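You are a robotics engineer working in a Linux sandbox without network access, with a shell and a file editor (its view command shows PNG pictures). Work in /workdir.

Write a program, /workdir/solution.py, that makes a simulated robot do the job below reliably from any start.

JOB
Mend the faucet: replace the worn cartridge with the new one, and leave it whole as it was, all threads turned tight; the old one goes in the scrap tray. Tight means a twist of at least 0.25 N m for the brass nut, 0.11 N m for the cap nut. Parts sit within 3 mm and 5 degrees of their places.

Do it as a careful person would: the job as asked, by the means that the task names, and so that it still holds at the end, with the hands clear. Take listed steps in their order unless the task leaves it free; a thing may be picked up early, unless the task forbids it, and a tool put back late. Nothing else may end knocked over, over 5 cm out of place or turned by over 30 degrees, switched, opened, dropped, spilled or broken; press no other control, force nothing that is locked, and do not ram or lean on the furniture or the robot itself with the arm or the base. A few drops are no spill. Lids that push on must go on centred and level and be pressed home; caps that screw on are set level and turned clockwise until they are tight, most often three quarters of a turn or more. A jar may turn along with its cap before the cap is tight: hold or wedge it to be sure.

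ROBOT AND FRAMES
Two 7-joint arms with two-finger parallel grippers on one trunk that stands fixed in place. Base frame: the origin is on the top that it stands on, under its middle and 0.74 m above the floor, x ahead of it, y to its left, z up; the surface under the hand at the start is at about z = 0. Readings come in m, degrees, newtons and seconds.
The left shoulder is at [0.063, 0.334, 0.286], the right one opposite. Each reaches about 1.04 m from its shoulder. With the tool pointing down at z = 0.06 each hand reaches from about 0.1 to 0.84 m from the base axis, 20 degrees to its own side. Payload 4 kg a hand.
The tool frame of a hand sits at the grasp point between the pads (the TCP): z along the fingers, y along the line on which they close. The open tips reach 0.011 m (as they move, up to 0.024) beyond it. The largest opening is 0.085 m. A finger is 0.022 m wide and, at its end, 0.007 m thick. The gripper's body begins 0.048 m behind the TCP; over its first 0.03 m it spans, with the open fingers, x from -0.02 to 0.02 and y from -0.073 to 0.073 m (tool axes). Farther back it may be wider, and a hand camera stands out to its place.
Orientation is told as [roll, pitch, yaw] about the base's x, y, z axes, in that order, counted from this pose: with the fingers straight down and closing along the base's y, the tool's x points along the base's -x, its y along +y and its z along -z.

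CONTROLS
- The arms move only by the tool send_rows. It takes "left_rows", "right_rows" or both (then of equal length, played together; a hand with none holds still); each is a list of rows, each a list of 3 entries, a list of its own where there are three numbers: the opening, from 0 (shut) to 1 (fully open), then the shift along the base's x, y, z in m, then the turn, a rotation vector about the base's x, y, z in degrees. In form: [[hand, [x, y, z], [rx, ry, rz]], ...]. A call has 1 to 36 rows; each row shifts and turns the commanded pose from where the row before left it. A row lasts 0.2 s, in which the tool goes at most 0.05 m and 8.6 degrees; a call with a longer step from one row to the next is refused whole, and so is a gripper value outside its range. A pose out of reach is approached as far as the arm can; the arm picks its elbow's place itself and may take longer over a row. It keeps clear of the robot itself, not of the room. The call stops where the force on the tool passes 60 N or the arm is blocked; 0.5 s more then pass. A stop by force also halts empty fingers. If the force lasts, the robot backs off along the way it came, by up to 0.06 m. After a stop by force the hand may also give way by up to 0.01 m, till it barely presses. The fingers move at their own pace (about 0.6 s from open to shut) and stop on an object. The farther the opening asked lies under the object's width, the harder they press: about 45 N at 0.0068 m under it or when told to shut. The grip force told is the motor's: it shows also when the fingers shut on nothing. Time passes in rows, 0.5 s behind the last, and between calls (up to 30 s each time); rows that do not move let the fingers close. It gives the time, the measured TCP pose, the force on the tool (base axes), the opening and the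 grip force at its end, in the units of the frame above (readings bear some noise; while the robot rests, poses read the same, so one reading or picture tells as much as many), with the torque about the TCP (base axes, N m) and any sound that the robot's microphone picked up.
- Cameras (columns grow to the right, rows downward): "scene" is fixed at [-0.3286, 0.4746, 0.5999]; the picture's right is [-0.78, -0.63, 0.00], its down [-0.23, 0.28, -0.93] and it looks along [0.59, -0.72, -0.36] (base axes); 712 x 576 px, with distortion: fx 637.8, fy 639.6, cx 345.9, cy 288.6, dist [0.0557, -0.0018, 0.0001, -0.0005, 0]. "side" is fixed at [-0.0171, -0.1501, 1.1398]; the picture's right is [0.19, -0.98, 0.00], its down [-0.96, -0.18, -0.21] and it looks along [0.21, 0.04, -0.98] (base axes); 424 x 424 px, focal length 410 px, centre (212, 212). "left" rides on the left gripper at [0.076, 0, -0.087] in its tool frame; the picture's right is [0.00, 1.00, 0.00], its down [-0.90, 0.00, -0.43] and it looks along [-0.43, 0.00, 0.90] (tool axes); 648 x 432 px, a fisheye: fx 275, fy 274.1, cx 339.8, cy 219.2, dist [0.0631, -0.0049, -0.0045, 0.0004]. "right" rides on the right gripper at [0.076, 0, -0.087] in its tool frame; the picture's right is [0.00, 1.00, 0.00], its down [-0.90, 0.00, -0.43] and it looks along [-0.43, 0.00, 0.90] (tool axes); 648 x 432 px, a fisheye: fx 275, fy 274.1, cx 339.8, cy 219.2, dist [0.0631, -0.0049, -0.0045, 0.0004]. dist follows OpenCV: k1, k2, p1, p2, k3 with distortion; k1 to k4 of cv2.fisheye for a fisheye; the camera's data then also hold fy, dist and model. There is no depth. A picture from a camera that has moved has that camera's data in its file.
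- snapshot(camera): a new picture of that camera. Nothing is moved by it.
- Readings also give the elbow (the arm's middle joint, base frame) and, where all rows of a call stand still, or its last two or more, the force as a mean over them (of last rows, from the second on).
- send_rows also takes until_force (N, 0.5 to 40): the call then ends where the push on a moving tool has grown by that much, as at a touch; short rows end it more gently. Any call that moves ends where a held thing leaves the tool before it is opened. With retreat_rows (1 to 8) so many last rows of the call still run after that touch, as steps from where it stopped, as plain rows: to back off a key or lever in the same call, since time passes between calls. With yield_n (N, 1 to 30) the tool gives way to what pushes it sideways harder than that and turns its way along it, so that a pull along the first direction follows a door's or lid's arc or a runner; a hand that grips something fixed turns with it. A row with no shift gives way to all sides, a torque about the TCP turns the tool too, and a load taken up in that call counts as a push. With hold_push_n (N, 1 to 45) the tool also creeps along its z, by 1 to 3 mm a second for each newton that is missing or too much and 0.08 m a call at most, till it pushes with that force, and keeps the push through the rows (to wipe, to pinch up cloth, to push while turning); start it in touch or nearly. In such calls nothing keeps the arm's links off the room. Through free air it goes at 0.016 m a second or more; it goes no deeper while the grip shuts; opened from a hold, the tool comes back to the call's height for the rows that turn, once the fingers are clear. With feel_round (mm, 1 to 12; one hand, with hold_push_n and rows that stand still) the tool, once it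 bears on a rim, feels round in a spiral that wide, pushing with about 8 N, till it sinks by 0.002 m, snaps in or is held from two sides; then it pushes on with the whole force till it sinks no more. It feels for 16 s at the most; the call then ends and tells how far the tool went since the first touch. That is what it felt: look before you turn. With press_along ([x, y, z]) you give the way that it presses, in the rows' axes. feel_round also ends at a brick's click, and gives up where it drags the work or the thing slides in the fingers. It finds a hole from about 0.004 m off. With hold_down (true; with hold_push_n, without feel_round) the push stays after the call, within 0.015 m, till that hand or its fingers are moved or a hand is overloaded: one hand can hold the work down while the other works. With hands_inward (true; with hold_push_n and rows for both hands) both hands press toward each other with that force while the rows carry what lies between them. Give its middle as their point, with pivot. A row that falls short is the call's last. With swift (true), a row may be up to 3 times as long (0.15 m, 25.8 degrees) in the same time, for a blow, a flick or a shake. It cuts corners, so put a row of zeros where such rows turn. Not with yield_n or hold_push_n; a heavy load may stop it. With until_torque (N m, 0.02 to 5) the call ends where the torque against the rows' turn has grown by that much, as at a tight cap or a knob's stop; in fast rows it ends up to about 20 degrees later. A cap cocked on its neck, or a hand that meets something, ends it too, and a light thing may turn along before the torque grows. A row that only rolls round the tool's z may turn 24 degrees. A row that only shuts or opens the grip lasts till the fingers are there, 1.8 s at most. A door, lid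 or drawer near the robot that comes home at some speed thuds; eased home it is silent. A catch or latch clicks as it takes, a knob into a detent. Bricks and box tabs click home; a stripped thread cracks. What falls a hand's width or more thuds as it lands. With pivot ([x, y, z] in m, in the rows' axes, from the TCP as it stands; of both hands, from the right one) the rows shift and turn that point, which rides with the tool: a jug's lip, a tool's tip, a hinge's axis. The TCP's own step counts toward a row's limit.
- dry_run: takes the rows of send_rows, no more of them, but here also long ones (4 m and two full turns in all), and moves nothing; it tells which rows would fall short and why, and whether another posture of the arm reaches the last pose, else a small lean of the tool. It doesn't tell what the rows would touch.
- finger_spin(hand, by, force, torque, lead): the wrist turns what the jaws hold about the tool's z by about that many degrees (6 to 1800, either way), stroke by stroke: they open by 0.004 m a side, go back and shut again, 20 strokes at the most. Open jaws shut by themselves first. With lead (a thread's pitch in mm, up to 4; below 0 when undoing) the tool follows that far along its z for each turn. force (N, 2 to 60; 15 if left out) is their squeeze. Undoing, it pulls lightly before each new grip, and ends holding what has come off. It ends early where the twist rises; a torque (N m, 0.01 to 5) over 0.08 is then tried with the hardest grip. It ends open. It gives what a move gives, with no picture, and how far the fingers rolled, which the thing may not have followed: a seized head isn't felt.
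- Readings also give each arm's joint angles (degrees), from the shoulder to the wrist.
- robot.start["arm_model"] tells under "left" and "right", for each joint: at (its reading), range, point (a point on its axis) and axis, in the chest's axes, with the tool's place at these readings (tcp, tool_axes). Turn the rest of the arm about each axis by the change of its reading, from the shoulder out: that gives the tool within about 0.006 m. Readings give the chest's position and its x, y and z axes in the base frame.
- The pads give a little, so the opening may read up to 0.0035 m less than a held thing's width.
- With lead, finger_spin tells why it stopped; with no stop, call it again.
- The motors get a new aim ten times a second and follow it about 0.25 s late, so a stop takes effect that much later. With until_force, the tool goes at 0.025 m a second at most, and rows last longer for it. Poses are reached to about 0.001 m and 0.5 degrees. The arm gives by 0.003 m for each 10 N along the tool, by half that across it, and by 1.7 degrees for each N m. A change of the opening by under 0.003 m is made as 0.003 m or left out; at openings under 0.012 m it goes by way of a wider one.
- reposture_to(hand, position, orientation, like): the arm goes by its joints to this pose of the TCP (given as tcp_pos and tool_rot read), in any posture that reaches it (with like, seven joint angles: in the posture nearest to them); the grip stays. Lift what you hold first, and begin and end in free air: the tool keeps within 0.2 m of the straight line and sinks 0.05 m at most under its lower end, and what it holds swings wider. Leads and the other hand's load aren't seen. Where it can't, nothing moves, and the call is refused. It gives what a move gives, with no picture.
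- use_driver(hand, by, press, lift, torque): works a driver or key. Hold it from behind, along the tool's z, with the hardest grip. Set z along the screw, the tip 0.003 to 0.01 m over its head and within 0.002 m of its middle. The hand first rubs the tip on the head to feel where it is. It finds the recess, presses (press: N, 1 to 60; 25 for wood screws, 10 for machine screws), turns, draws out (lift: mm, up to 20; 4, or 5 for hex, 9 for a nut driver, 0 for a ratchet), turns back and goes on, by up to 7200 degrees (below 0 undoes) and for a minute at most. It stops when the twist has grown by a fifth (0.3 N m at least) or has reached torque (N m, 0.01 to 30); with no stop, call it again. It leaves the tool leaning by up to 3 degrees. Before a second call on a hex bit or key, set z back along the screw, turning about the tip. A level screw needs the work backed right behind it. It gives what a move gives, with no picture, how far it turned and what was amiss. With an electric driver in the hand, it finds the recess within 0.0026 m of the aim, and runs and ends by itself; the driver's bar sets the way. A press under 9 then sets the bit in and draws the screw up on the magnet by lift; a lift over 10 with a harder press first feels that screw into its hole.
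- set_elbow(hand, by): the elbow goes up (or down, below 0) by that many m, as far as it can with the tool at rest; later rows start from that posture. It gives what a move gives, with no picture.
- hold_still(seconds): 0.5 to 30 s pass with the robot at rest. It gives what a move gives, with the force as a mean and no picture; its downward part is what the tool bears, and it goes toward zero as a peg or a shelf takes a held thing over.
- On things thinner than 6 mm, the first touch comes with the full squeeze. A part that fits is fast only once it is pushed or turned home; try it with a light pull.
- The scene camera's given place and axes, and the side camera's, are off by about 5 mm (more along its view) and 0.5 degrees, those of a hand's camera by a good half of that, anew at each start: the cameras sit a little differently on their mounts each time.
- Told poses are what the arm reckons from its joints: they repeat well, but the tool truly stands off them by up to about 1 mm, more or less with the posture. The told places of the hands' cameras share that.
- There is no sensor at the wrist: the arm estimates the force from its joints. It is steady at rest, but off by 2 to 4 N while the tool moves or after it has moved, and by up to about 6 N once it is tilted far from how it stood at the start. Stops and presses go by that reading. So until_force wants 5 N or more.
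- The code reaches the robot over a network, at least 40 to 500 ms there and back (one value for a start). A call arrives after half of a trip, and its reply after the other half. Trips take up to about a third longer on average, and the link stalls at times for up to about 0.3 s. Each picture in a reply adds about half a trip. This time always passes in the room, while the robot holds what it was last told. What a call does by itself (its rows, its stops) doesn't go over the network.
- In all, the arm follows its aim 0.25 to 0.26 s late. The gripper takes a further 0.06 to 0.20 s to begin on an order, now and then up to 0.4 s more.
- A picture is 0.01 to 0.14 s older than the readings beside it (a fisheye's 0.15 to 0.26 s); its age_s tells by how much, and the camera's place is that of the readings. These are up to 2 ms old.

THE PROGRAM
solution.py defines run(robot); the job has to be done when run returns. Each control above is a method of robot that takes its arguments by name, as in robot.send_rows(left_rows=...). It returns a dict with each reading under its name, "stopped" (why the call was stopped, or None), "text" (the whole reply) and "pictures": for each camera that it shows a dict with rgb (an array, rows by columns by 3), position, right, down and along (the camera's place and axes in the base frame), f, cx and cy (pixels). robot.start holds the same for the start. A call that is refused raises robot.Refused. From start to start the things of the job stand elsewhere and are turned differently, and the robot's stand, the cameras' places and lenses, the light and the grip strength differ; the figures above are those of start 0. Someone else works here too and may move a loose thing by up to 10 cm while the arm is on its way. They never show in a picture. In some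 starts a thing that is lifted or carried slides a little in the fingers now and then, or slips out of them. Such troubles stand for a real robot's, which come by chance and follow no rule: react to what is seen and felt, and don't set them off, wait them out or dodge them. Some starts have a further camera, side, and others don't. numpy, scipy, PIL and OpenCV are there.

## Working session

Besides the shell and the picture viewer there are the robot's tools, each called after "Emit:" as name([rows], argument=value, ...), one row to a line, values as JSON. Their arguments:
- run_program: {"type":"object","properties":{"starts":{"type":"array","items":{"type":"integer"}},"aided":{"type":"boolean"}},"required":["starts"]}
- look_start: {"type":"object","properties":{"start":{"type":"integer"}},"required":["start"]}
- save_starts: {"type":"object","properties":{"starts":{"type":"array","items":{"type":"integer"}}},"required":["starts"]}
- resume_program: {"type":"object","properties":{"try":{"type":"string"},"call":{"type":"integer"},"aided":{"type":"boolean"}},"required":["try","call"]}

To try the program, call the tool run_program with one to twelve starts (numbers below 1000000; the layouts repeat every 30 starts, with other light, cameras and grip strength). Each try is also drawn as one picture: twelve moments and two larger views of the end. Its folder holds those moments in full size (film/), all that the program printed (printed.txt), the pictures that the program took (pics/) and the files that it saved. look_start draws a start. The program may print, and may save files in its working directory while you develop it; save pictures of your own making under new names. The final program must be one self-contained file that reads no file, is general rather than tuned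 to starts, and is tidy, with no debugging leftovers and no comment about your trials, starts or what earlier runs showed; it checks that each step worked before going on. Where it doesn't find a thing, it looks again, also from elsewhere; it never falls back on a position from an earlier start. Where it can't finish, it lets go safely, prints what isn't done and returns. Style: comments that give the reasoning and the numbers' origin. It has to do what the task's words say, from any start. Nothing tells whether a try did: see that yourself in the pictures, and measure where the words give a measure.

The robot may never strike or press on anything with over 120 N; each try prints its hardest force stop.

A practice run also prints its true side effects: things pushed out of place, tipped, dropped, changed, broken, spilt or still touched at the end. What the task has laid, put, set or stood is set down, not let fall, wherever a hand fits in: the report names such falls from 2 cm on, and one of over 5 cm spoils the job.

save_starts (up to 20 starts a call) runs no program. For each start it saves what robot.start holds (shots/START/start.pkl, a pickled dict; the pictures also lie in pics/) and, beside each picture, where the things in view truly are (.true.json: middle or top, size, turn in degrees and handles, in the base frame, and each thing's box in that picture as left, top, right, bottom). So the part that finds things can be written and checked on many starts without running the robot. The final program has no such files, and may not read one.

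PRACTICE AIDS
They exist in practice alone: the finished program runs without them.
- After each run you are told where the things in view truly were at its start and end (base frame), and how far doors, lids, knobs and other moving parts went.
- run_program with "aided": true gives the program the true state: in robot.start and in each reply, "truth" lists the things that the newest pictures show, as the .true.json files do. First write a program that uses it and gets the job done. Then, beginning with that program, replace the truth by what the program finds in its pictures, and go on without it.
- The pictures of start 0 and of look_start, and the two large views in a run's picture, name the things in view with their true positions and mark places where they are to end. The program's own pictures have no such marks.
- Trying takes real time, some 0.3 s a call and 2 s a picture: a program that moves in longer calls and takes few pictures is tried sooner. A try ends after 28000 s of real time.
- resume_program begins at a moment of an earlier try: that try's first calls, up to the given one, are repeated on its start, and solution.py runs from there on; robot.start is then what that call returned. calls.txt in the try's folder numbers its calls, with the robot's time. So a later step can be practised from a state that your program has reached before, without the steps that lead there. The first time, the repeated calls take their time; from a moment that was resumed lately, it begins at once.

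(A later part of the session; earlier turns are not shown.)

```bash
cd /workdir && ls -la . src dev bak | head -150 && wc -l src/* && cat dev/build.sh
```

```text
.:
total 140
drwxr-xr-x  11 agent agent  4096 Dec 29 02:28 .
drwxr-xr-x  22 root  root   4096 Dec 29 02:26 ..
drwxr-xr-x   2 agent agent  4096 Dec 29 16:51 __pycache__
drwxr-xr-x   9 agent agent  4096 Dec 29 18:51 bak
drwxr-xr-x   2 agent agent  4096 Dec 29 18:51 dev
drwxr-xr-x   2 agent agent  4096 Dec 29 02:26 pics
drwxr-xr-x 143 agent agent  4096 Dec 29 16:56 runs
drwxr-xr-x  33 agent agent  4096 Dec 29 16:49 shots
-rw-r--r--   1 agent agent 94275 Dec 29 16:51 solution.py
drwxr-xr-x   2 agent agent  4096 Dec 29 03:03 src
drwxr-xr-x   3 agent agent  4096 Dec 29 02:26 start0
drwxr-xr-x   2 agent agent  4096 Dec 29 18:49 tmp

bak:
total 276
drwxr-xr-x  9 agent agent  4096 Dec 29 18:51 .
drwxr-xr-x 11 agent agent  4096 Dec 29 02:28 ..
-rw-r--r--  1 agent agent 69937 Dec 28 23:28 solution_016.py
-rw-r--r--  1 agent agent 82824 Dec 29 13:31 solution_023.py
-rw-r--r--  1 agent agent 85682 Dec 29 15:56 solution_026.py
drwxr-xr-x  2 agent agent  4096 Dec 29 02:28 src_014
drwxr-xr-x  2 agent agent  4096 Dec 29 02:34 src_018
drwxr-xr-x  2 agent agent  4096 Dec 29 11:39 src_021
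drwxr-xr-x  2 agent agent  4096 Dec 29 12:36 src_022
drwxr-xr-x  2 agent agent  4096 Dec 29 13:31 src_023
drwxr-xr-x  2 agent agent  4096 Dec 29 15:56 src_026
drwxr-xr-x  2 agent agent  4096 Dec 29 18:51 src_028

dev:
total 332
drwxr-xr-x  2 agent agent  4096 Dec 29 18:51 .
drwxr-xr-x 11 agent agent  4096 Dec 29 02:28 ..
-rw-r--r--  1 agent agent    98 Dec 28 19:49 build.sh
-rw-r--r--  1 agent agent  2362 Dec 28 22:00 drop.py
-rw-r--r--  1 agent agent  2147 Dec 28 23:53 drop2.py
-rw-r--r--  1 agent agent  1934 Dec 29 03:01 drop3.py
-rw-r--r--  1 agent agent  2282 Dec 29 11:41 drop4.py
-rw-r--r--  1 agent agent  2624 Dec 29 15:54 drop5.py
-rw-r--r--  1 agent agent  2710 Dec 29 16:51 drop6.py
-rw-r--r--  1 agent agent   850 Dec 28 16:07 e1.py
-rw-r--r--  1 agent agent  1347 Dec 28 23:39 e10.py
-rw-r--r--  1 agent agent   860 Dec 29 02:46 e11.py
-rw-r--r--  1 agent agent   703 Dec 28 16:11 e2.py
-rw-r--r--  1 agent agent   183 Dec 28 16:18 e3.py
-rw-r--r--  1 agent agent  2250 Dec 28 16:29 e4.py
-rw-r--r--  1 agent agent  2555 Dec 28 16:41 e5.py
-rw-r--r--  1 agent agent  2755 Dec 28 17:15 e6.py
-rw-r--r--  1 agent agent  3393 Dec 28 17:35 e7.py
-rw-r--r--  1 agent agent  2395 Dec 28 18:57 e8.py
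-rw-r--r--  1 agent agent   701 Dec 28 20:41 e9.py
-rw-r--r--  1 agent agent  1677 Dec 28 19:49 fake.py
-rw-r--r--  1 agent agent   960 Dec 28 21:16 ih.py
-rw-r--r--  1 agent agent 12190 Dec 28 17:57 job0.py
-rw-r--r--  1 agent agent  3440 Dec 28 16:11 lib0.py
-rw-r--r--  1 agent agent   915 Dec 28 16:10 mont.py
-rw-r--r--  1 agent agent   487 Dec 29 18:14 pick.py
-rw-r--r--  1 agent agent   132 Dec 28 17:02 pr.sh
-rw-r--r--  1 agent agent   935 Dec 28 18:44 sh.py
-rw-r--r--  1 agent agent   902 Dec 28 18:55 shapes.py
-rw-r--r--  1 agent agent   298 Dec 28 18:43 short.sh
-rw-r--r--  1 agent agent   289 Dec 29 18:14 show.sh
-rw-r--r--  1 agent agent  2099 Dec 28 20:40 stat.py
-rw-r--r--  1 agent agent  2603 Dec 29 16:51 t_121.py
-rw-r--r--  1 agent agent   601 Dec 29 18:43 t_c.py
-rw-r--r--  1 agent agent  3422 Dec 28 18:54 t_cal.py
-rw-r--r--  1 agent agent   826 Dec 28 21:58 t_cal2.py
-rw-r--r--  1 agent agent   241 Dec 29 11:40 t_d2.py
-rw-r--r--  1 agent agent   445 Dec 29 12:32 t_d3.py
-rw-r--r--  1 agent agent   642 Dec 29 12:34 t_d4.py
-rw-r--r--  1 agent agent  1015 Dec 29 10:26 t_diff.py
-rw-r--r--  1 agent agent  1418 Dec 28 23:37 t_dome.py
-rw-r--r--  1 agent agent  2303 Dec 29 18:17 t_ex.py
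-rw-r--r--  1 agent agent  1127 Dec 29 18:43 t_ex2.py
-rw-r--r--  1 agent agent  3058 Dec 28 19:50 t_fake.py
-rw-r--r--  1 agent agent  1356 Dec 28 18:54 t_geo.py
-rw-r--r--  1 agent agent  2218 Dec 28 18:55 t_geo2.py
-rw-r--r--  1 agent agent   956 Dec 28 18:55 t_geo3.py
-rw-r--r--  1 agent agent  1515 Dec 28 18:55 t_hand.py
-rw-r--r--  1 agent agent  1791 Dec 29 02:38 t_ih2.py
-rw-r--r--  1 agent agent  1947 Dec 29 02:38 t_ih3.py
-rw-r--r--  1 agent agent  1407 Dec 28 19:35 t_inhand.py
-rw-r--r--  1 agent agent   437 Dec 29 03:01 t_lev.py
-rw-r--r--  1 agent agent  1617 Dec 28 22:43 t_lie.py
-rw-r--r--  1 agent agent  1344 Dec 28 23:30 t_lie2.py
-rw-r--r--  1 agent agent  1106 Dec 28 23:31 t_lie3.py
-rw-r--r--  1 agent agent   667 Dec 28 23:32 t_lie4.py
-rw-r--r--  1 agent agent  1950 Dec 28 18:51 t_map.py
-rw-r--r--  1 agent agent   767 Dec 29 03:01 t_map2.py
-rw-r--r--  1 agent agent  1609 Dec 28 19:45 t_neg.py
-rw-r--r--  1 agent agent  3178 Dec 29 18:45 t_new.py
-rw-r--r--  1 agent agent   853 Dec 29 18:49 t_new2.py
-rw-r--r--  1 agent agent  2882 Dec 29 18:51 t_new3.py
-rw-r--r--  1 agent agent  1062 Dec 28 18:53 t_noise.py
-rw-r--r--  1 agent agent  1057 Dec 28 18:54 t_pad.py
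-rw-r--r--  1 agent agent  1202 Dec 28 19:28 t_part.py
-rw-r--r--  1 agent agent  3214 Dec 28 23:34 t_reg.py
-rw-r--r--  1 agent agent   650 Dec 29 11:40 t_self.py
-rw-r--r--  1 agent agent  1965 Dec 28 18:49 t_slab.py
-rw-r--r--  1 agent agent   355 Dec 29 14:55 t_sp.py
-rw-r--r--  1 agent agent  1334 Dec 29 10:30 t_srch.py
-rw-r--r--  1 agent agent  1288 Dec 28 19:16 t_survey.py
-rw-r--r--  1 agent agent   556 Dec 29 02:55 t_tilt.py
-rw-r--r--  1 agent agent  1874 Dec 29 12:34 t_turn.py
-rw-r--r--  1 agent agent   752 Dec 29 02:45 t_turn2.py
-rw-r--r--  1 agent agent  2083 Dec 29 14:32 t_turn3.py
-rw-r--r--  1 agent agent  4472 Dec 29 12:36 tail.py
-rw-r--r--  1 agent agent  1202 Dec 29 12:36 unused.py
-rw-r--r--  1 agent agent  1502 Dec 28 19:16 v0.py
-rw-r--r--  1 agent agent  1851 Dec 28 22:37 v1.py
-rw-r--r--  1 agent agent  1618 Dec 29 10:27 v2.py

src:
total 108
drwxr-xr-x  2 agent agent  4096 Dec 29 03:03 .
drwxr-xr-x 11 agent agent  4096 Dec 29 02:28 ..
-rw-r--r--  1 agent agent  1099 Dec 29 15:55 00_head.py
-rw-r--r--  1 agent agent 13643 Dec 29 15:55 10_arm.py
-rw-r--r--  1 agent agent 14777 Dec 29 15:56 20_sight.py
-rw-r--r--  1 agent agent  7220 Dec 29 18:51 30_parts.py
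-rw-r--r--  1 agent agent 11087 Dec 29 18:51 35_find.py
-rw-r--r--  1 agent agent  9075 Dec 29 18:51 40_bench.py
-rw-r--r--  1 agent agent 30899 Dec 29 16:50 50_job.py
   26 src/00_head.py
  314 src/10_arm.py
  288 src/20_sight.py
  138 src/30_parts.py
  220 src/35_find.py
  172 src/40_bench.py
  625 src/50_job.py
 1783 total
cd /workdir; cat src/*.py $1 > solution.py; python -m py_compile solution.py && wc -l solution.py
```

```bash
cd /workdir && cat src/50_job.py
```

```text
# ---------------------------------------------------------------------------
# The job
# ---------------------------------------------------------------------------

TRAVEL = 0.245  # at this height of the TCP, fingers and load pass over the faucet, ...
OVERHEAD = 0.36  # ... at this one over the leaflet too
LOOKOUT = 0.33  # empty fingers pass over everything
STROKE = 286.0  # the wrist's roll, with 30 degrees to spare at each end


def all_round(pose):
    return [spun(pose, yaw, pose[:3, 3]) for yaw in range(0, 360, 15)]


def alike(part, pose):
    """The poses at which a part looks the same."""
    return all_round(pose) if part.is_round(pose) else [pose]


class Job:
    def __init__(self, robot):
        self.robot = robot
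        self.arm, self.idle_arm = Arm(robot, "right"), Arm(robot, "left")
        self.eye = Eye(self.arm)
        self.bench = None
        self.first_views = []  # of the bench as it was at first
        self.part = self.held = None  # what was last gripped, and its pose in the tool's frame
        self.undone = set()  # the nuts that have been off their threads

    # ----- Getting about -----

    def cost(self, pose, blocks, gap, load=np.empty((0, 4))):
        """How awkward a pose of the tool is; 1 or more if the arm can't take it."""
        posture = self.arm.posture(pose)
        if posture is None or distances(MAST, np.linspace(*posture[1], 6)).min() < 0.055:  # the forearm's radius
            return 1.0
        if headroom(pose, gap) < -0.003:
            return 1.0
        return self.bench.crowding(blocks, carried(pose, hand_balls(gap)), carried(pose, load))

    def straight_above(self, pose):
        """The fingers-down pose over a pose, at the height for travel."""
        return self.arm.rolled(at_height(pose, TRAVEL)[:3, 3], self.arm.roll_of(pose))

    def easiest(self, part, places, held):
        """The least cost, and the tool's pose for it, of having the part in hand at one of the places."""
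        arm, inverse, gap = self.arm, np.linalg.inv(held), part.width + 0.022
        at_faucet = self.bench.on_faucet(places[0])
        blocks, load, roll_now = self.bench.blocks(part, at_faucet), carried(held, part.balls), arm.roll_of(arm.aim)
        best = (1.0, None)
        for pose in (place @ inverse for place in places):
            roll = arm.roll_of(pose)
            if (-90 if part.pitch and at_faucet else -150) <= roll <= 150:  # a nut needs room for its first turn
                cost = 0.0003 * angle_between(pose[:3, 2], -UP) + 0.00001 * abs(roll - roll_now)
                if cost < best[0]:
                    cost += self.cost(pose, blocks, gap, load)
                if cost < best[0] and self.cost(at_height(pose, TRAVEL), blocks, gap) < 1:
                    best = (cost, pose)
        return best

    def travel(self, goal):
        """Rises, crosses the bench and stops above the goal, at the height for travel."""
        arm = self.arm
        arm.rise(TRAVEL, step=0.03)
        arm.keep_elbow_up()
        if abs(arm.read("joint angles")[0]) > 135 and not arm.holding:  # the shoulder has wound round, to near its stop
            arm.unfold([0.33, np.clip(arm.aim[1, 3], -0.55, 0), HIGH])
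        part = self.part if arm.holding else None
        blocks = self.bench.blocks(part, at_faucet=True)
        load = carried(self.held, part.balls) if part else np.empty((0, 4))

        def in_front(pose):  # of the arms' columns and the mast
            return shifted(pose, [max(0.26 - pose[0, 3], 0), 0, 0])

        def cost(route):
            rows = [pose for a, b in zip([arm.aim] + route, route) for pose in arm.path(a, b)]
            return 0.001 * len(route) + sum(self.cost(pose, blocks, arm.gap, load) + 0.0002 for pose in rows)

        end = at_height(goal, max(goal[2, 3], TRAVEL))
        routes = [[end], [in_front(arm.aim), in_front(end), end],
                  [self.straight_above(arm.aim), self.straight_above(end), end]]
        routes += [[at_height(pose, OVERHEAD) for pose in [arm.aim] + route] + [end] for route in routes]
        for pose in min(routes, key=cost):
            if not np.allclose(pose, arm.aim, atol=0.002):
                arm.move(pose)

    # ----- Looking -----

    def lookouts(self):
        """Rounds of poses from which the camera sees the whole bench, each round from another side.

        From this height the fisheye takes in over 0.4 m to each side, so views 0.3 m apart overlap widely.
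        """
        sides = (-0.45, -0.15, 0.12) if self.arm.aim[1, 3] < -0.15 else (0.12, -0.15, -0.45)
        return [[tool_pose([0.33, y, LOOKOUT], 180) for y in sides],
                [self.arm.rolled([0.3, y - 0.05, LOOKOUT], 90) for y in sides[::-1]],
                [self.arm.rolled([0.42, y - 0.05, LOOKOUT], -90) for y in sides]]

    def look_from(self, pose):
        self.arm.move(pose)
        return self.eye.look()

    def survey(self):
        """Finds faucet, tray and new cartridge, and calibrates the camera on the faucet."""
        arm, views, faucet = self.arm, self.first_views, None
        self.idle_arm.unfold([0.3, 0.44, 0.45])  # out of the way, in front of its own shoulder
        arm.unfold([0.33, arm.aim[1, 3], HIGH])
        for poses in self.lookouts():
            arm.rise(LOOKOUT)
            views += [self.look_from(pose) for pose in poses]
            if faucet is None:
                faucet = self.measure_faucet(views)
            tray, blue = find_tray(views), find_blue(views)
            if not any(found is None for found in (faucet, tray, blue)):
                break
        else:
            raise Trouble("the faucet, the tray or the new cartridge was not found")
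        self.bench = Bench(faucet, [block(frame(arm.shoulder), 0.6, 0.05),
                                    block(frame(self.idle_arm.shoulder), 2.0, 0.06),
                                    block(self.idle_arm.aim, 2.0, 0.08)])
        self.bench.tray, self.bench.places[NEW] = tray, blue
        self.bench.note(*views)

    def measure_faucet(self, views):
        """The faucet's exact frame, or None; the views that this takes are added to the list."""
        guess, _ = find_faucet(views)
        views.append(self.look_from(self.arm.rolled(at_height(guess, LOOKOUT)[:3, 3], 60)))
        faucet, score = find_faucet(views)
        if score < 0.08 or level_distance(faucet, guess) > 0.03:
            return None
        for z, roll in ((0.235, 135), (0.235, 45), (0.235, -45), (0.235, -135), (LOOKOUT, -120)):
            views.append(self.look_from(self.arm.rolled(at_height(faucet, z)[:3, 3], roll)))
        return calibrate(views[-6:], faucet)

    def spots_round(self, view, part, point, within, refuted=()):
        """The points within that distance of a point where a part could rest, three pixels apart."""
        point = point * [1, 1, 0]
        points = point + grid((within, within), 3 * view.pixel_at(point)).reshape(-1, 3)
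        return self.bench.supports(part, points, refuted)

    def sight(self, part, place, within):
        """Looks from here for a part that lies as it did at a place, within that distance; its pose or None."""
        view = self.eye.look()
        points = self.spots_round(view, part, placed(place, part.waist), within)
        pose, score = find_loose([view], part, part.lies_like(place), points)
        return pose if score > 0.5 else None

    def examine(self, part, lies, point, within):
        """Looks closely from two sides at what is near a point; the part's likeliest pose there, and its score."""
        blocks, views = self.bench.blocks(part), []
        heights = np.linspace(point[2] + max(part.height, part.width) + 0.03, LOOKOUT, 5)
        aside = frame([-0.03, 0, 0])  # toward the camera, the view is clear of the fingers
        self.arm.gap = WIDEST
        for rolls in ((-120, -90, -60, -30), (30, 60, 90, 120)):
            pose = min((self.lookout_over(point, roll, z) @ aside for roll in rolls for z in heights),
                       key=lambda pose: self.cost(pose, blocks, WIDEST) + 0.1 * pose[2, 3])
            self.travel(pose)
            views.append(self.look_from(pose))
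        return find_loose(views, part, lies, self.spots_round(views[0], part, point, within))

    def seen_on_faucet(self, part):
        """Where on the faucet a part is, or None."""
        self.travel(self.grasp_at(part, self.bench.home(part)))
        pose, score = find_on_faucet(self.eye.look(), part, self.bench.faucet)
        return pose if score > 0.55 else None  # the rings of what lies under it score up to 0.5

    def pick_out(self, view, part, before, refuted):
        """Examines the two likeliest things that a view from afar shows; the part's pose if it is one, else None.

        Against an earlier view from the same pose, it is what is new, however
        it lies. Without one, only its upright outline is distinct enough.
        """
        for _ in range(2):
            points = self.spots_round(view, part, view.tool[:3, 3], 0.36, refuted)
            points = points[~view.is_behind(self.bench.other_changes(part), points + 0.015 * UP)]
            guess, score = find_loose([view], part, part.distinct_lies if before else [UPRIGHT], points, before)
            if score < (0.4 if before else 0.55):
                break
            place, score = self.examine(part, part.distinct_lies, placed(guess, part.waist), 0.03)
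            if score > 0.55:
                return place
            refuted.append(placed(guess, part.waist))
        return None

    def search(self, part, last):
        """Looks for a part that is not where it should be, first near where it last was, then all over the bench."""
        bench = self.bench
        refuted = {each: [] for each in bench.places}
        self.arm.set_gap(WIDEST)
        fell_near_faucet = level_distance(last, bench.faucet) < 0.05
        place = self.seen_on_faucet(part) if fell_near_faucet else None
        if place is not None:
            return place
        again = sorted(self.first_views, key=lambda view: level_distance(view.tool, last) - view.shows(last[:3, 3]))
        others = [self.lookout_over(last[:3, 3], roll, LOOKOUT) for roll in (0, 90)] + sum(self.lookouts()[1:], [])
        for lookout, before in [(view.tool, view) for view in again] + [(pose, None) for pose in others]:
            self.travel(lookout)
            view = self.look_from(lookout)
            # A falling part can knock another away and come to lie in its place, so the others are tracked first.
            for each in [other for other in bench.missed(view) if other is not part] + [part]:
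                place = self.pick_out(view, each, before, refuted[each])
                if place is not None:
                    bench.places[each] = place
            if place is not None:
                return place
        if fell_near_faucet:  # chrome on chrome is hard to see; the grip will tell
            return shifted(bench.home(part), part.rest * UP)
        raise Gone("it is nowhere to be seen")

    def lookout_over(self, point, roll, z):
        """A pose above a point, or as near to that as the upright hand can go at any roll and clear of the mast."""
        offset = (point - self.arm.shoulder) * [1, 1, 0]
        x, y, _ = self.arm.shoulder + unit(offset) * np.clip(np.linalg.norm(offset), 0.24, 0.58)
        return self.arm.rolled([max(x, 0.18), y, z], roll)

    # ----- Taking hold -----

    def grasp_at(self, part, place, roll=0.0):
        """The upright pose for a part on the faucet; the camera stands over the lever's handle."""
        if part is LEVER:
            return place @ part.grasp(180)
        return self.arm.rolled(placed(place, part.grasp(0)[:3, 3]), roll)

    def plan(self, part, places, targets):
        """The tool's pose, and the part's in its frame, for the easiest way from one of the places to a target.

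        If no one grasp serves at both ends, it is the easiest at the places.
        """
        # The camera sees most of a lever from over its handle. Tilts up to 32 degrees keep the hand over the bench.
        yaws = {180: 0, 0: 0.002, 150: 0.004, 210: 0.004, 30: 0.006, -30: 0.006} if part is LEVER else {0: 0}
        best = (2.0, None, None)
        for tilt in sorted(range(-32, 33, 8), key=abs):
            for yaw, extra in yaws.items():
                held = np.linalg.inv(part.grasp(yaw, tilt))
                cost, grasp = self.easiest(part, places, held)
                if grasp is not None and cost + extra < best[0]:
                    cost += extra + self.easiest(part, targets, held)[0]
                    best = min(best, (cost, grasp, held), key=first)
        if best[1] is None:
            raise Gone("the hand can't get at it")
        return best[1:]

    def close_on(self, part, grasp, held, width=None):
        """Comes down round the part from just above it and grips it."""
        if not self.arm.lower(grasp, within=0.004, force=10, step=0.005):
            raise Lost("the fingers came down on something")
        self.arm.grip(width or part.width)
        self.part, self.held = part, held

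    def hover(self, part, place, grasp):
        """The grasp's pose, raised till the fingertips clear the part."""
        top = max(z + radius for _, _, z, radius in carried(place, part.balls))
        return at_height(grasp, top + 0.01 + tip_reach(0))

    def take(self, part, targets):
        """Takes a part from wherever it is, upright and in a grasp that suits the targets."""
        arm, bench = self.arm, self.bench
        for _ in range(8):
            place = bench.places[part]
            if bench.on_faucet(place):
                return self.take_off(part, targets)
            if place[2, 2] < 0.5:
                self.turn_over(part)
                continue
            grasp, held = self.plan(part, alike(part, place), targets)
            arm.gap = min(part.width + 0.02, WIDEST)
            self.travel(grasp)
            seen = self.sight(part, place, 0.12)  # someone may have moved it by 0.1 m
            bench.places[part] = self.search(part, place) if seen is None else seen
            if seen is None or level_distance(seen, place) > 0.02:
                continue
            bench.note(self.eye.view)
            grasp, held = self.plan(part, alike(part, seen), targets)
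            self.travel(grasp)
            arm.move(self.hover(part, seen, grasp), step=0.03)
            near = self.sight(part, seen, 0.02)
            bench.places[part] = self.search(part, seen) if near is None else near
            if near is None or level_distance(near, seen) > 0.008:
                continue  # it was moved meanwhile
            grasp = near @ np.linalg.inv(seen) @ grasp
            arm.move(self.hover(part, near, grasp))
            return self.close_on(part, grasp, held)
        raise Trouble("it does not stay upright where it was seen")

    def plan_turn(self, part, place, look_ahead=True):
        """For a fallen part: the cost of standing it up, the tool's pose to grip it and the one to let it go in.
< truncated lines 289-302 >
...like(part, place), held)
                if grasp is not None and headroom(grasp, width + 0.02) > 0.002:
                    grips.append((cost, grasp, held))

        def laid(turn):
            return [pose for spot in spots for pose in all_round(spot @ part.resting(turn))]

        def best_to(ends, onward):
            best = (1.0, None, None)
            for taking, grasp, held in grips:
                tool = ends[0] @ np.linalg.inv(held)
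                fall = max(0.002 - min(headroom(tool, gap) for gap in (width, width + 0.02)), 0)
                if angle_between(tool[:3, 2], -UP) < 68 and fall < 0.019 and taking + onward + 2 * fall < best[0]:
                    leaving, goal = self.easiest(part, [shifted(end, fall * UP) for end in ends], held)
                    best = min(best, (taking + onward + 2 * fall + leaving, grasp, goal), key=first)
            return best

        plans = [best_to(laid(turned([0, -lean, 0])), 0.001 * lean) for lean in range(part.lean, -1, -10)]
        if look_ahead and min(plans, key=first)[0] > 0.15:
            for lie in (lie for lie in part.lies if lie[2, 2] < 0.5):
                for end in laid(lie)[::3]:
                    if best_to([end], 0)[0] < 1:
                        plans.append(best_to([end], 0.1 + self.plan_turn(part, end, look_ahead=False)[0]))
        return min(plans, key=first)

    def turn_over(self, part):
        """Brings a fallen part upright, or nearer to that, and finds it again."""
        arm, place = self.arm, self.bench.places[part]
        _, grasp, goal = self.plan_turn(part, place)
        if grasp is None:
            raise Gone("the hand can't stand it up as it lies")
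        _, width = part.grip_across(place)
        arm.gap = width + 0.02
        self.travel(grasp)
        arm.keep_elbow_up()  # tilting swings it out sideways, where it would come down on things
        arm.move(shifted(grasp, 0.05 * UP), step=0.03)
        self.close_on(part, grasp, np.linalg.inv(grasp) @ place, width)
        self.travel(goal)
        arm.keep_elbow_up()
        arm.move(shifted(goal, 0.04 * UP), step=0.03)
        arm.lower(goal, within=0.005, step=0.004)
        arm.set_gap(width + 0.02)
        arm.move(arm.aim @ frame([0, 0, -0.05]), step=0.01)
        arm.rise(0.12, step=0.03)
        spot = placed(goal @ self.held, part.waist)
        place, score = self.examine(part, part.lies, spot, 0.05)
        found = score > 0.38  # nothing else is near, so faint edges will do
        self.bench.places[part] = place if found else self.search(part, frame(spot))

    def take_off(self, part, targets):
        """Unscrews or pulls a part off the faucet. As everywhere, the fingers come with 10 mm to spare on each side."""
        arm, place = self.arm, self.bench.places[part]
        if part in (WORN, NEW):
            grasp, held = self.plan(part, all_round(place), targets)
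        else:
            grasp = self.grasp_at(part, place, -STROKE / 2 if part.pitch else 0.0)
            held = np.linalg.inv(grasp) @ place
        arm.gap = part.width + 0.02
        self.travel(grasp)
        self.close_on(part, grasp, held)
        if part.pitch:
            self.unscrew(part)
        arm.move(shifted(arm.aim, 0.02 * UP), step=0.004)  # a push fit lets go at up to 40 N, 13 mm of the arm's give

    # ----- Threads -----

    def regrip(self, part, undone, roll, squeeze=0.014):
        """Lets go of a nut that is so many degrees from its seat, rolls the wrist and takes hold again."""
        place = shifted(self.bench.home(part), part.pitch * np.clip(undone, 0, THREAD) / 360 * UP)
        grasp = self.grasp_at(part, place, roll)
        self.arm.set_gap(part.width + 0.012)
        self.arm.move(grasp)
        self.arm.keep_elbow_up()
        self.arm.grip(part.width, squeeze)
        self.held = np.linalg.inv(grasp) @ place

    def comes_off(self):
        """Pulls lightly, with the 18 N of 6 mm of the arm's give; tells whether the part followed."""
        z = self.arm.pose[2, 3]
        for _ in range(2):
            self.arm.nudge(0.003)
            if self.arm.pose[2, 3] > z + 0.002:
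                return True
        self.arm.nudge(-0.006)
        return False

    def unscrew(self, part):
        """Undoes a nut stroke by stroke, till it follows a light pull; the thread takes four strokes."""
        for stroke in range(1, 9):
            self.arm.twist(STROKE, self.bench.faucet[:3, 3], part.pitch * STROKE / 360)
            if (stroke * STROKE > THREAD or part in self.undone) and self.comes_off():
                self.undone.add(part)
                return
            self.regrip(part, stroke * STROKE, -STROKE / 2)
        raise Trouble("it does not come off its thread")

    def screw_on(self, part):
        """Turns a nut that rests on its thread till it is tight.

        The arm's torque reading wanders by 0.1 N m, too much to stop on. So
        the last of the thread goes in small steps, and the readings beyond the
        seat are held against those before it. The pads slip at 0.3 N m on the
        cap and 0.9 on the brass nut, which is over the twist needed and spares
        the thread.
        """
        arm, axis = self.arm, self.bench.faucet[:3, 3]
        # The grip grows to its full force over 6.8 mm, once the pads have given by 2 mm. This asks for 40 N.
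        squeeze = 0.002 + 0.0068 * 40 / max(arm.read("grasp_force"), 20)
        arm.nudge(-0.001)
        done, twists = 45.0, []
        arm.twist(-done, axis, -part.pitch * done / 360)  # once it bites, the hand may let go and stand upright
        while done < THREAD + 450:
            self.regrip(part, THREAD - done, STROKE / 2, squeeze)
            left = STROKE
            while left > 10:
                angle = min(left, max(THREAD - 75 - done, 15))
                arm.twist(-angle, axis, -part.pitch * angle / 360 * (done < THREAD))
                done, left = done + angle, left - angle
                if done >= THREAD - 75:
                    twists.append(arm.read("torque")[2])
                if done >= THREAD + 45 and np.mean(twists[-4:]) - np.mean(twists[:4]) > max(part.tight, 0.2):
                    return
        raise Trouble("it does not get tight")

    # ----- Setting down -----

    def carry(self, targets):
        """Takes the part in hand to above the easiest target; returns the tool's pose that sets it there."""
        part = self.part
        _, goal = self.easiest(part, targets, self.held)
        if goal is None:
            raise Trouble("it can't be set there as it is held")
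        target = goal @ self.held
        self.travel(goal)
        held, share = find_in_hand(self.eye.look(), part, self.held)
        if share > 0.35:  # else the touch has to do
            self.held = held
        return target @ np.linalg.inv(self.held)

    def put_down(self, goal):
        """Sets the part in hand on the bench or in the tray, lets go and sees that it stands."""
        arm, part = self.arm, self.part
        arm.move(shifted(goal, 0.04 * UP), step=0.03)  # over anything flat that was put there meanwhile
        if not arm.lower(shifted(goal, -0.006 * UP), within=0.016, step=0.004):
            self.bench.obstacles.append(block(frame((goal @ self.held)[:3, 3]), 0.04, 0.02))
            raise Trouble("something is in its way")
        place = self.bench.places[part] = goal @ self.held
        arm.set_gap(part.width + 0.02)
        arm.move(self.hover(part, place, goal), step=0.02)
        seen = self.sight(part, place, 0.02)
        if seen is not None:
            self.bench.places[part] = seen

    def spots(self, part, lie=UPRIGHT):
        return all_round(self.bench.free_spot(part, self.arm.shoulder) @ part.resting(lie))

    def tray_spots(self):
        offsets = [(0, 0), (0.03, 0.022), (0.03, -0.022), (-0.03, 0.022), (-0.03, -0.022)]
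        return [pose for x, y in offsets for pose in all_round(self.bench.tray @ frame([x, y, TRAY_FLOOR]))]

    def tray_has_moved(self):
        """Looks for the tray anew, from here or else from elsewhere."""
        views, before = [self.eye.look()], self.bench.tray
        for lookout in [None] + sum(self.lookouts(), []):
            if lookout is not None:
                self.travel(at_height(lookout, OVERHEAD))
                views.append(self.eye.look())
            tray = find_tray(views)
            if tray is not None:
                self.bench.tray = tray
                return len(views) > 1 or level_distance(tray, before) > 0.012
        raise Trouble("the tray is nowhere to be seen")

    def set_on(self, part):
        """Lowers the part in hand on to the faucet till it rests where it is pressed or turned home."""
        arm, home = self.arm, self.bench.home(part)
        for _ in range(3):
            goal = self.carry(alike(part, home))
            resting = goal[2, 3] + part.rest
            arm.move(shifted(goal, (part.snag + 0.006 - part.seat) * UP), step=0.02)
            arm.sounds.clear()
            for _ in range(3):
                arm.lower(shifted(at_height(arm.aim, goal[2, 3]), -0.004 * UP), step=0.004)
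                if arm.pose[2, 3] < resting + 0.002:
                    return
                arm.feel()
                if arm.pose[2, 3] < resting + 0.003:
                    return
        arm.rise(TRAVEL, step=0.01)
        raise Trouble("it does not go on")

    def lever_turn(self):
        """By how many degrees the lever on the faucet is turned from its place."""
        home = self.bench.home(LEVER)
        pose, score = find_on_faucet(self.eye.look(), LEVER, self.bench.faucet)
        if score < 0.35:
            raise Lost("the lever is not to be seen on the faucet")
        return wrapped(bearing(pose[:, 0]) - bearing(home[:, 0]))

    def press_home(self, part):
        """Lets go of lever or dome and presses on its top with the fingertips till it snaps in."""
        arm, place = self.arm, shifted(self.bench.home(part), part.rest * UP)
        grasp = self.grasp_at(part, place, arm.roll_of(arm.aim))
        touch = at_height(grasp, place[2, 3] + part.height + tip_reach(part.press_gap))
        above = shifted(touch, 0.008 * UP)
        for _ in range(3):
            arm.set_gap(part.width + 0.016)
            arm.rise(above[2, 3], step=0.02)
            arm.move(above)
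            turn = self.lever_turn() if part is LEVER else 0.0
            if abs(turn) < 2:  # of the 5 degrees allowed
                break
            self.close_on(part, grasp, np.linalg.inv(grasp) @ place)
            arm.twist(-turn, place[:3, 3])
        arm.set_gap(part.press_gap)
        arm.lower(shifted(touch, -0.004 * UP))
        for _ in range(9):  # 9 N a step; push fits take up to 45 N and the arm stops at 60
            if any("snap" in sound for sound in arm.sounds) or arm.push > 50:
                break
            arm.nudge(-0.003 if arm.push < 40 else -0.0015)
        arm.move(above, step=0.01)
        if not any("snap" in sound for sound in arm.sounds):
            raise Trouble("it did not snap in")
        if part is LEVER and abs(self.lever_turn()) > 3.5:
            raise Trouble("it points the wrong way")

    # ----- The steps -----

    def remove(self, part):
        """Takes a part off the faucet and lays it on the bench, unless it has come to lie there already."""
        if self.bench.on_faucet(self.bench.places[part]):
            self.take(part, self.spots(part))
            self.put_down(self.carry(self.spots(part)))

    def is_scrapped(self, part):
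        return self.bench.in_tray(carried(self.bench.places[part], part.balls)[:, :3]).all()

    def scrap(self, part):
        """Stands a part in the tray; one that has fallen in is set down anew if there is room to take it."""
        try:
            self.take(part, self.tray_spots())
        except Gone:
            if self.is_scrapped(part):
                return
            raise
        goal = self.carry(self.tray_spots())
        for _ in range(3):
            if not self.tray_has_moved():
                break
            goal = self.carry(self.tray_spots())
        self.put_down(goal)
        self.arm.rise(TRAVEL)
        self.tray_has_moved()
        if not self.is_scrapped(part):
            raise Trouble("it is not in the tray")

    def fit(self, part):
        """Puts a part in its place on the faucet and makes it fast."""
        arm, home = self.arm, self.bench.home(part)
        self.take(part, alike(part, home))
        self.set_on(part)
        self.bench.places[part] = home
        if part.pitch:
            self.screw_on(part)
        elif part.press_gap:
            self.press_home(part)
        arm.set_gap(part.width + 0.016)
        arm.rise(TRAVEL, step=0.03)

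    def let_go(self):
        """Empties the hand: a part in the air is set down on the bench, one on the faucet stays there."""
        arm = self.arm
        if arm.holding:
            part, place = self.part, arm.pose @ self.held
            if self.bench.on_faucet(place) and place[2, 3] < part.seat + part.rest + 0.004:
                self.bench.places[part] = place
            else:
                self.put_down(self.carry(self.spots(part, self.bench.places[part][:3, :3])))  # as it was taken
        arm.set_gap(arm.read("opening") + 0.02)
        arm.rise(TRAVEL, step=0.02)

    def clear_away(self):
        """Leaves the hand empty and high over the work."""
        try:
            self.let_go()
            self.arm.rise(LOOKOUT)
        except (Trouble, self.robot.Refused) as trouble:
            print(f"The hand could not be cleared: {trouble}.")

    def persist(self, step, part):
        """Does a step; after a mishap it finds the part again and starts the step anew."""
        mishap = lost_at = None
        for _ in range(6):
            try:
                if mishap:
                    self.let_go()
                if lost_at is not None:
                    self.bench.places[part], lost_at = self.search(part, lost_at), None
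                return step(part)
            except Trouble as trouble:
                print(f"{part.name}: {trouble}")
                mishap = trouble
                if isinstance(trouble, Gone):
                    break
                if isinstance(trouble, Lost):
                    lost_at = self.arm.pose
        raise mishap


def run(robot):
    job = Job(robot)
    steps = [("take off", job.remove, part) for part in (CAP, LEVER, DOME, NUT)]
    steps += [("scrap", job.scrap, WORN)]
    steps += [("fit", job.fit, part) for part in (NEW, NUT, DOME, LEVER, CAP)]
    try:
        job.survey()
        while steps:
            job.persist(*steps[0][1:])
            steps.pop(0)
        print("The faucet is mended.")
    except (Trouble, robot.Refused) as trouble:
        print(f"Gave up: {trouble}. Not done: " + ", ".join(f"{verb} the {part.name}" for verb, _, part in steps) + ".")
    finally:
        job.clear_away()
```

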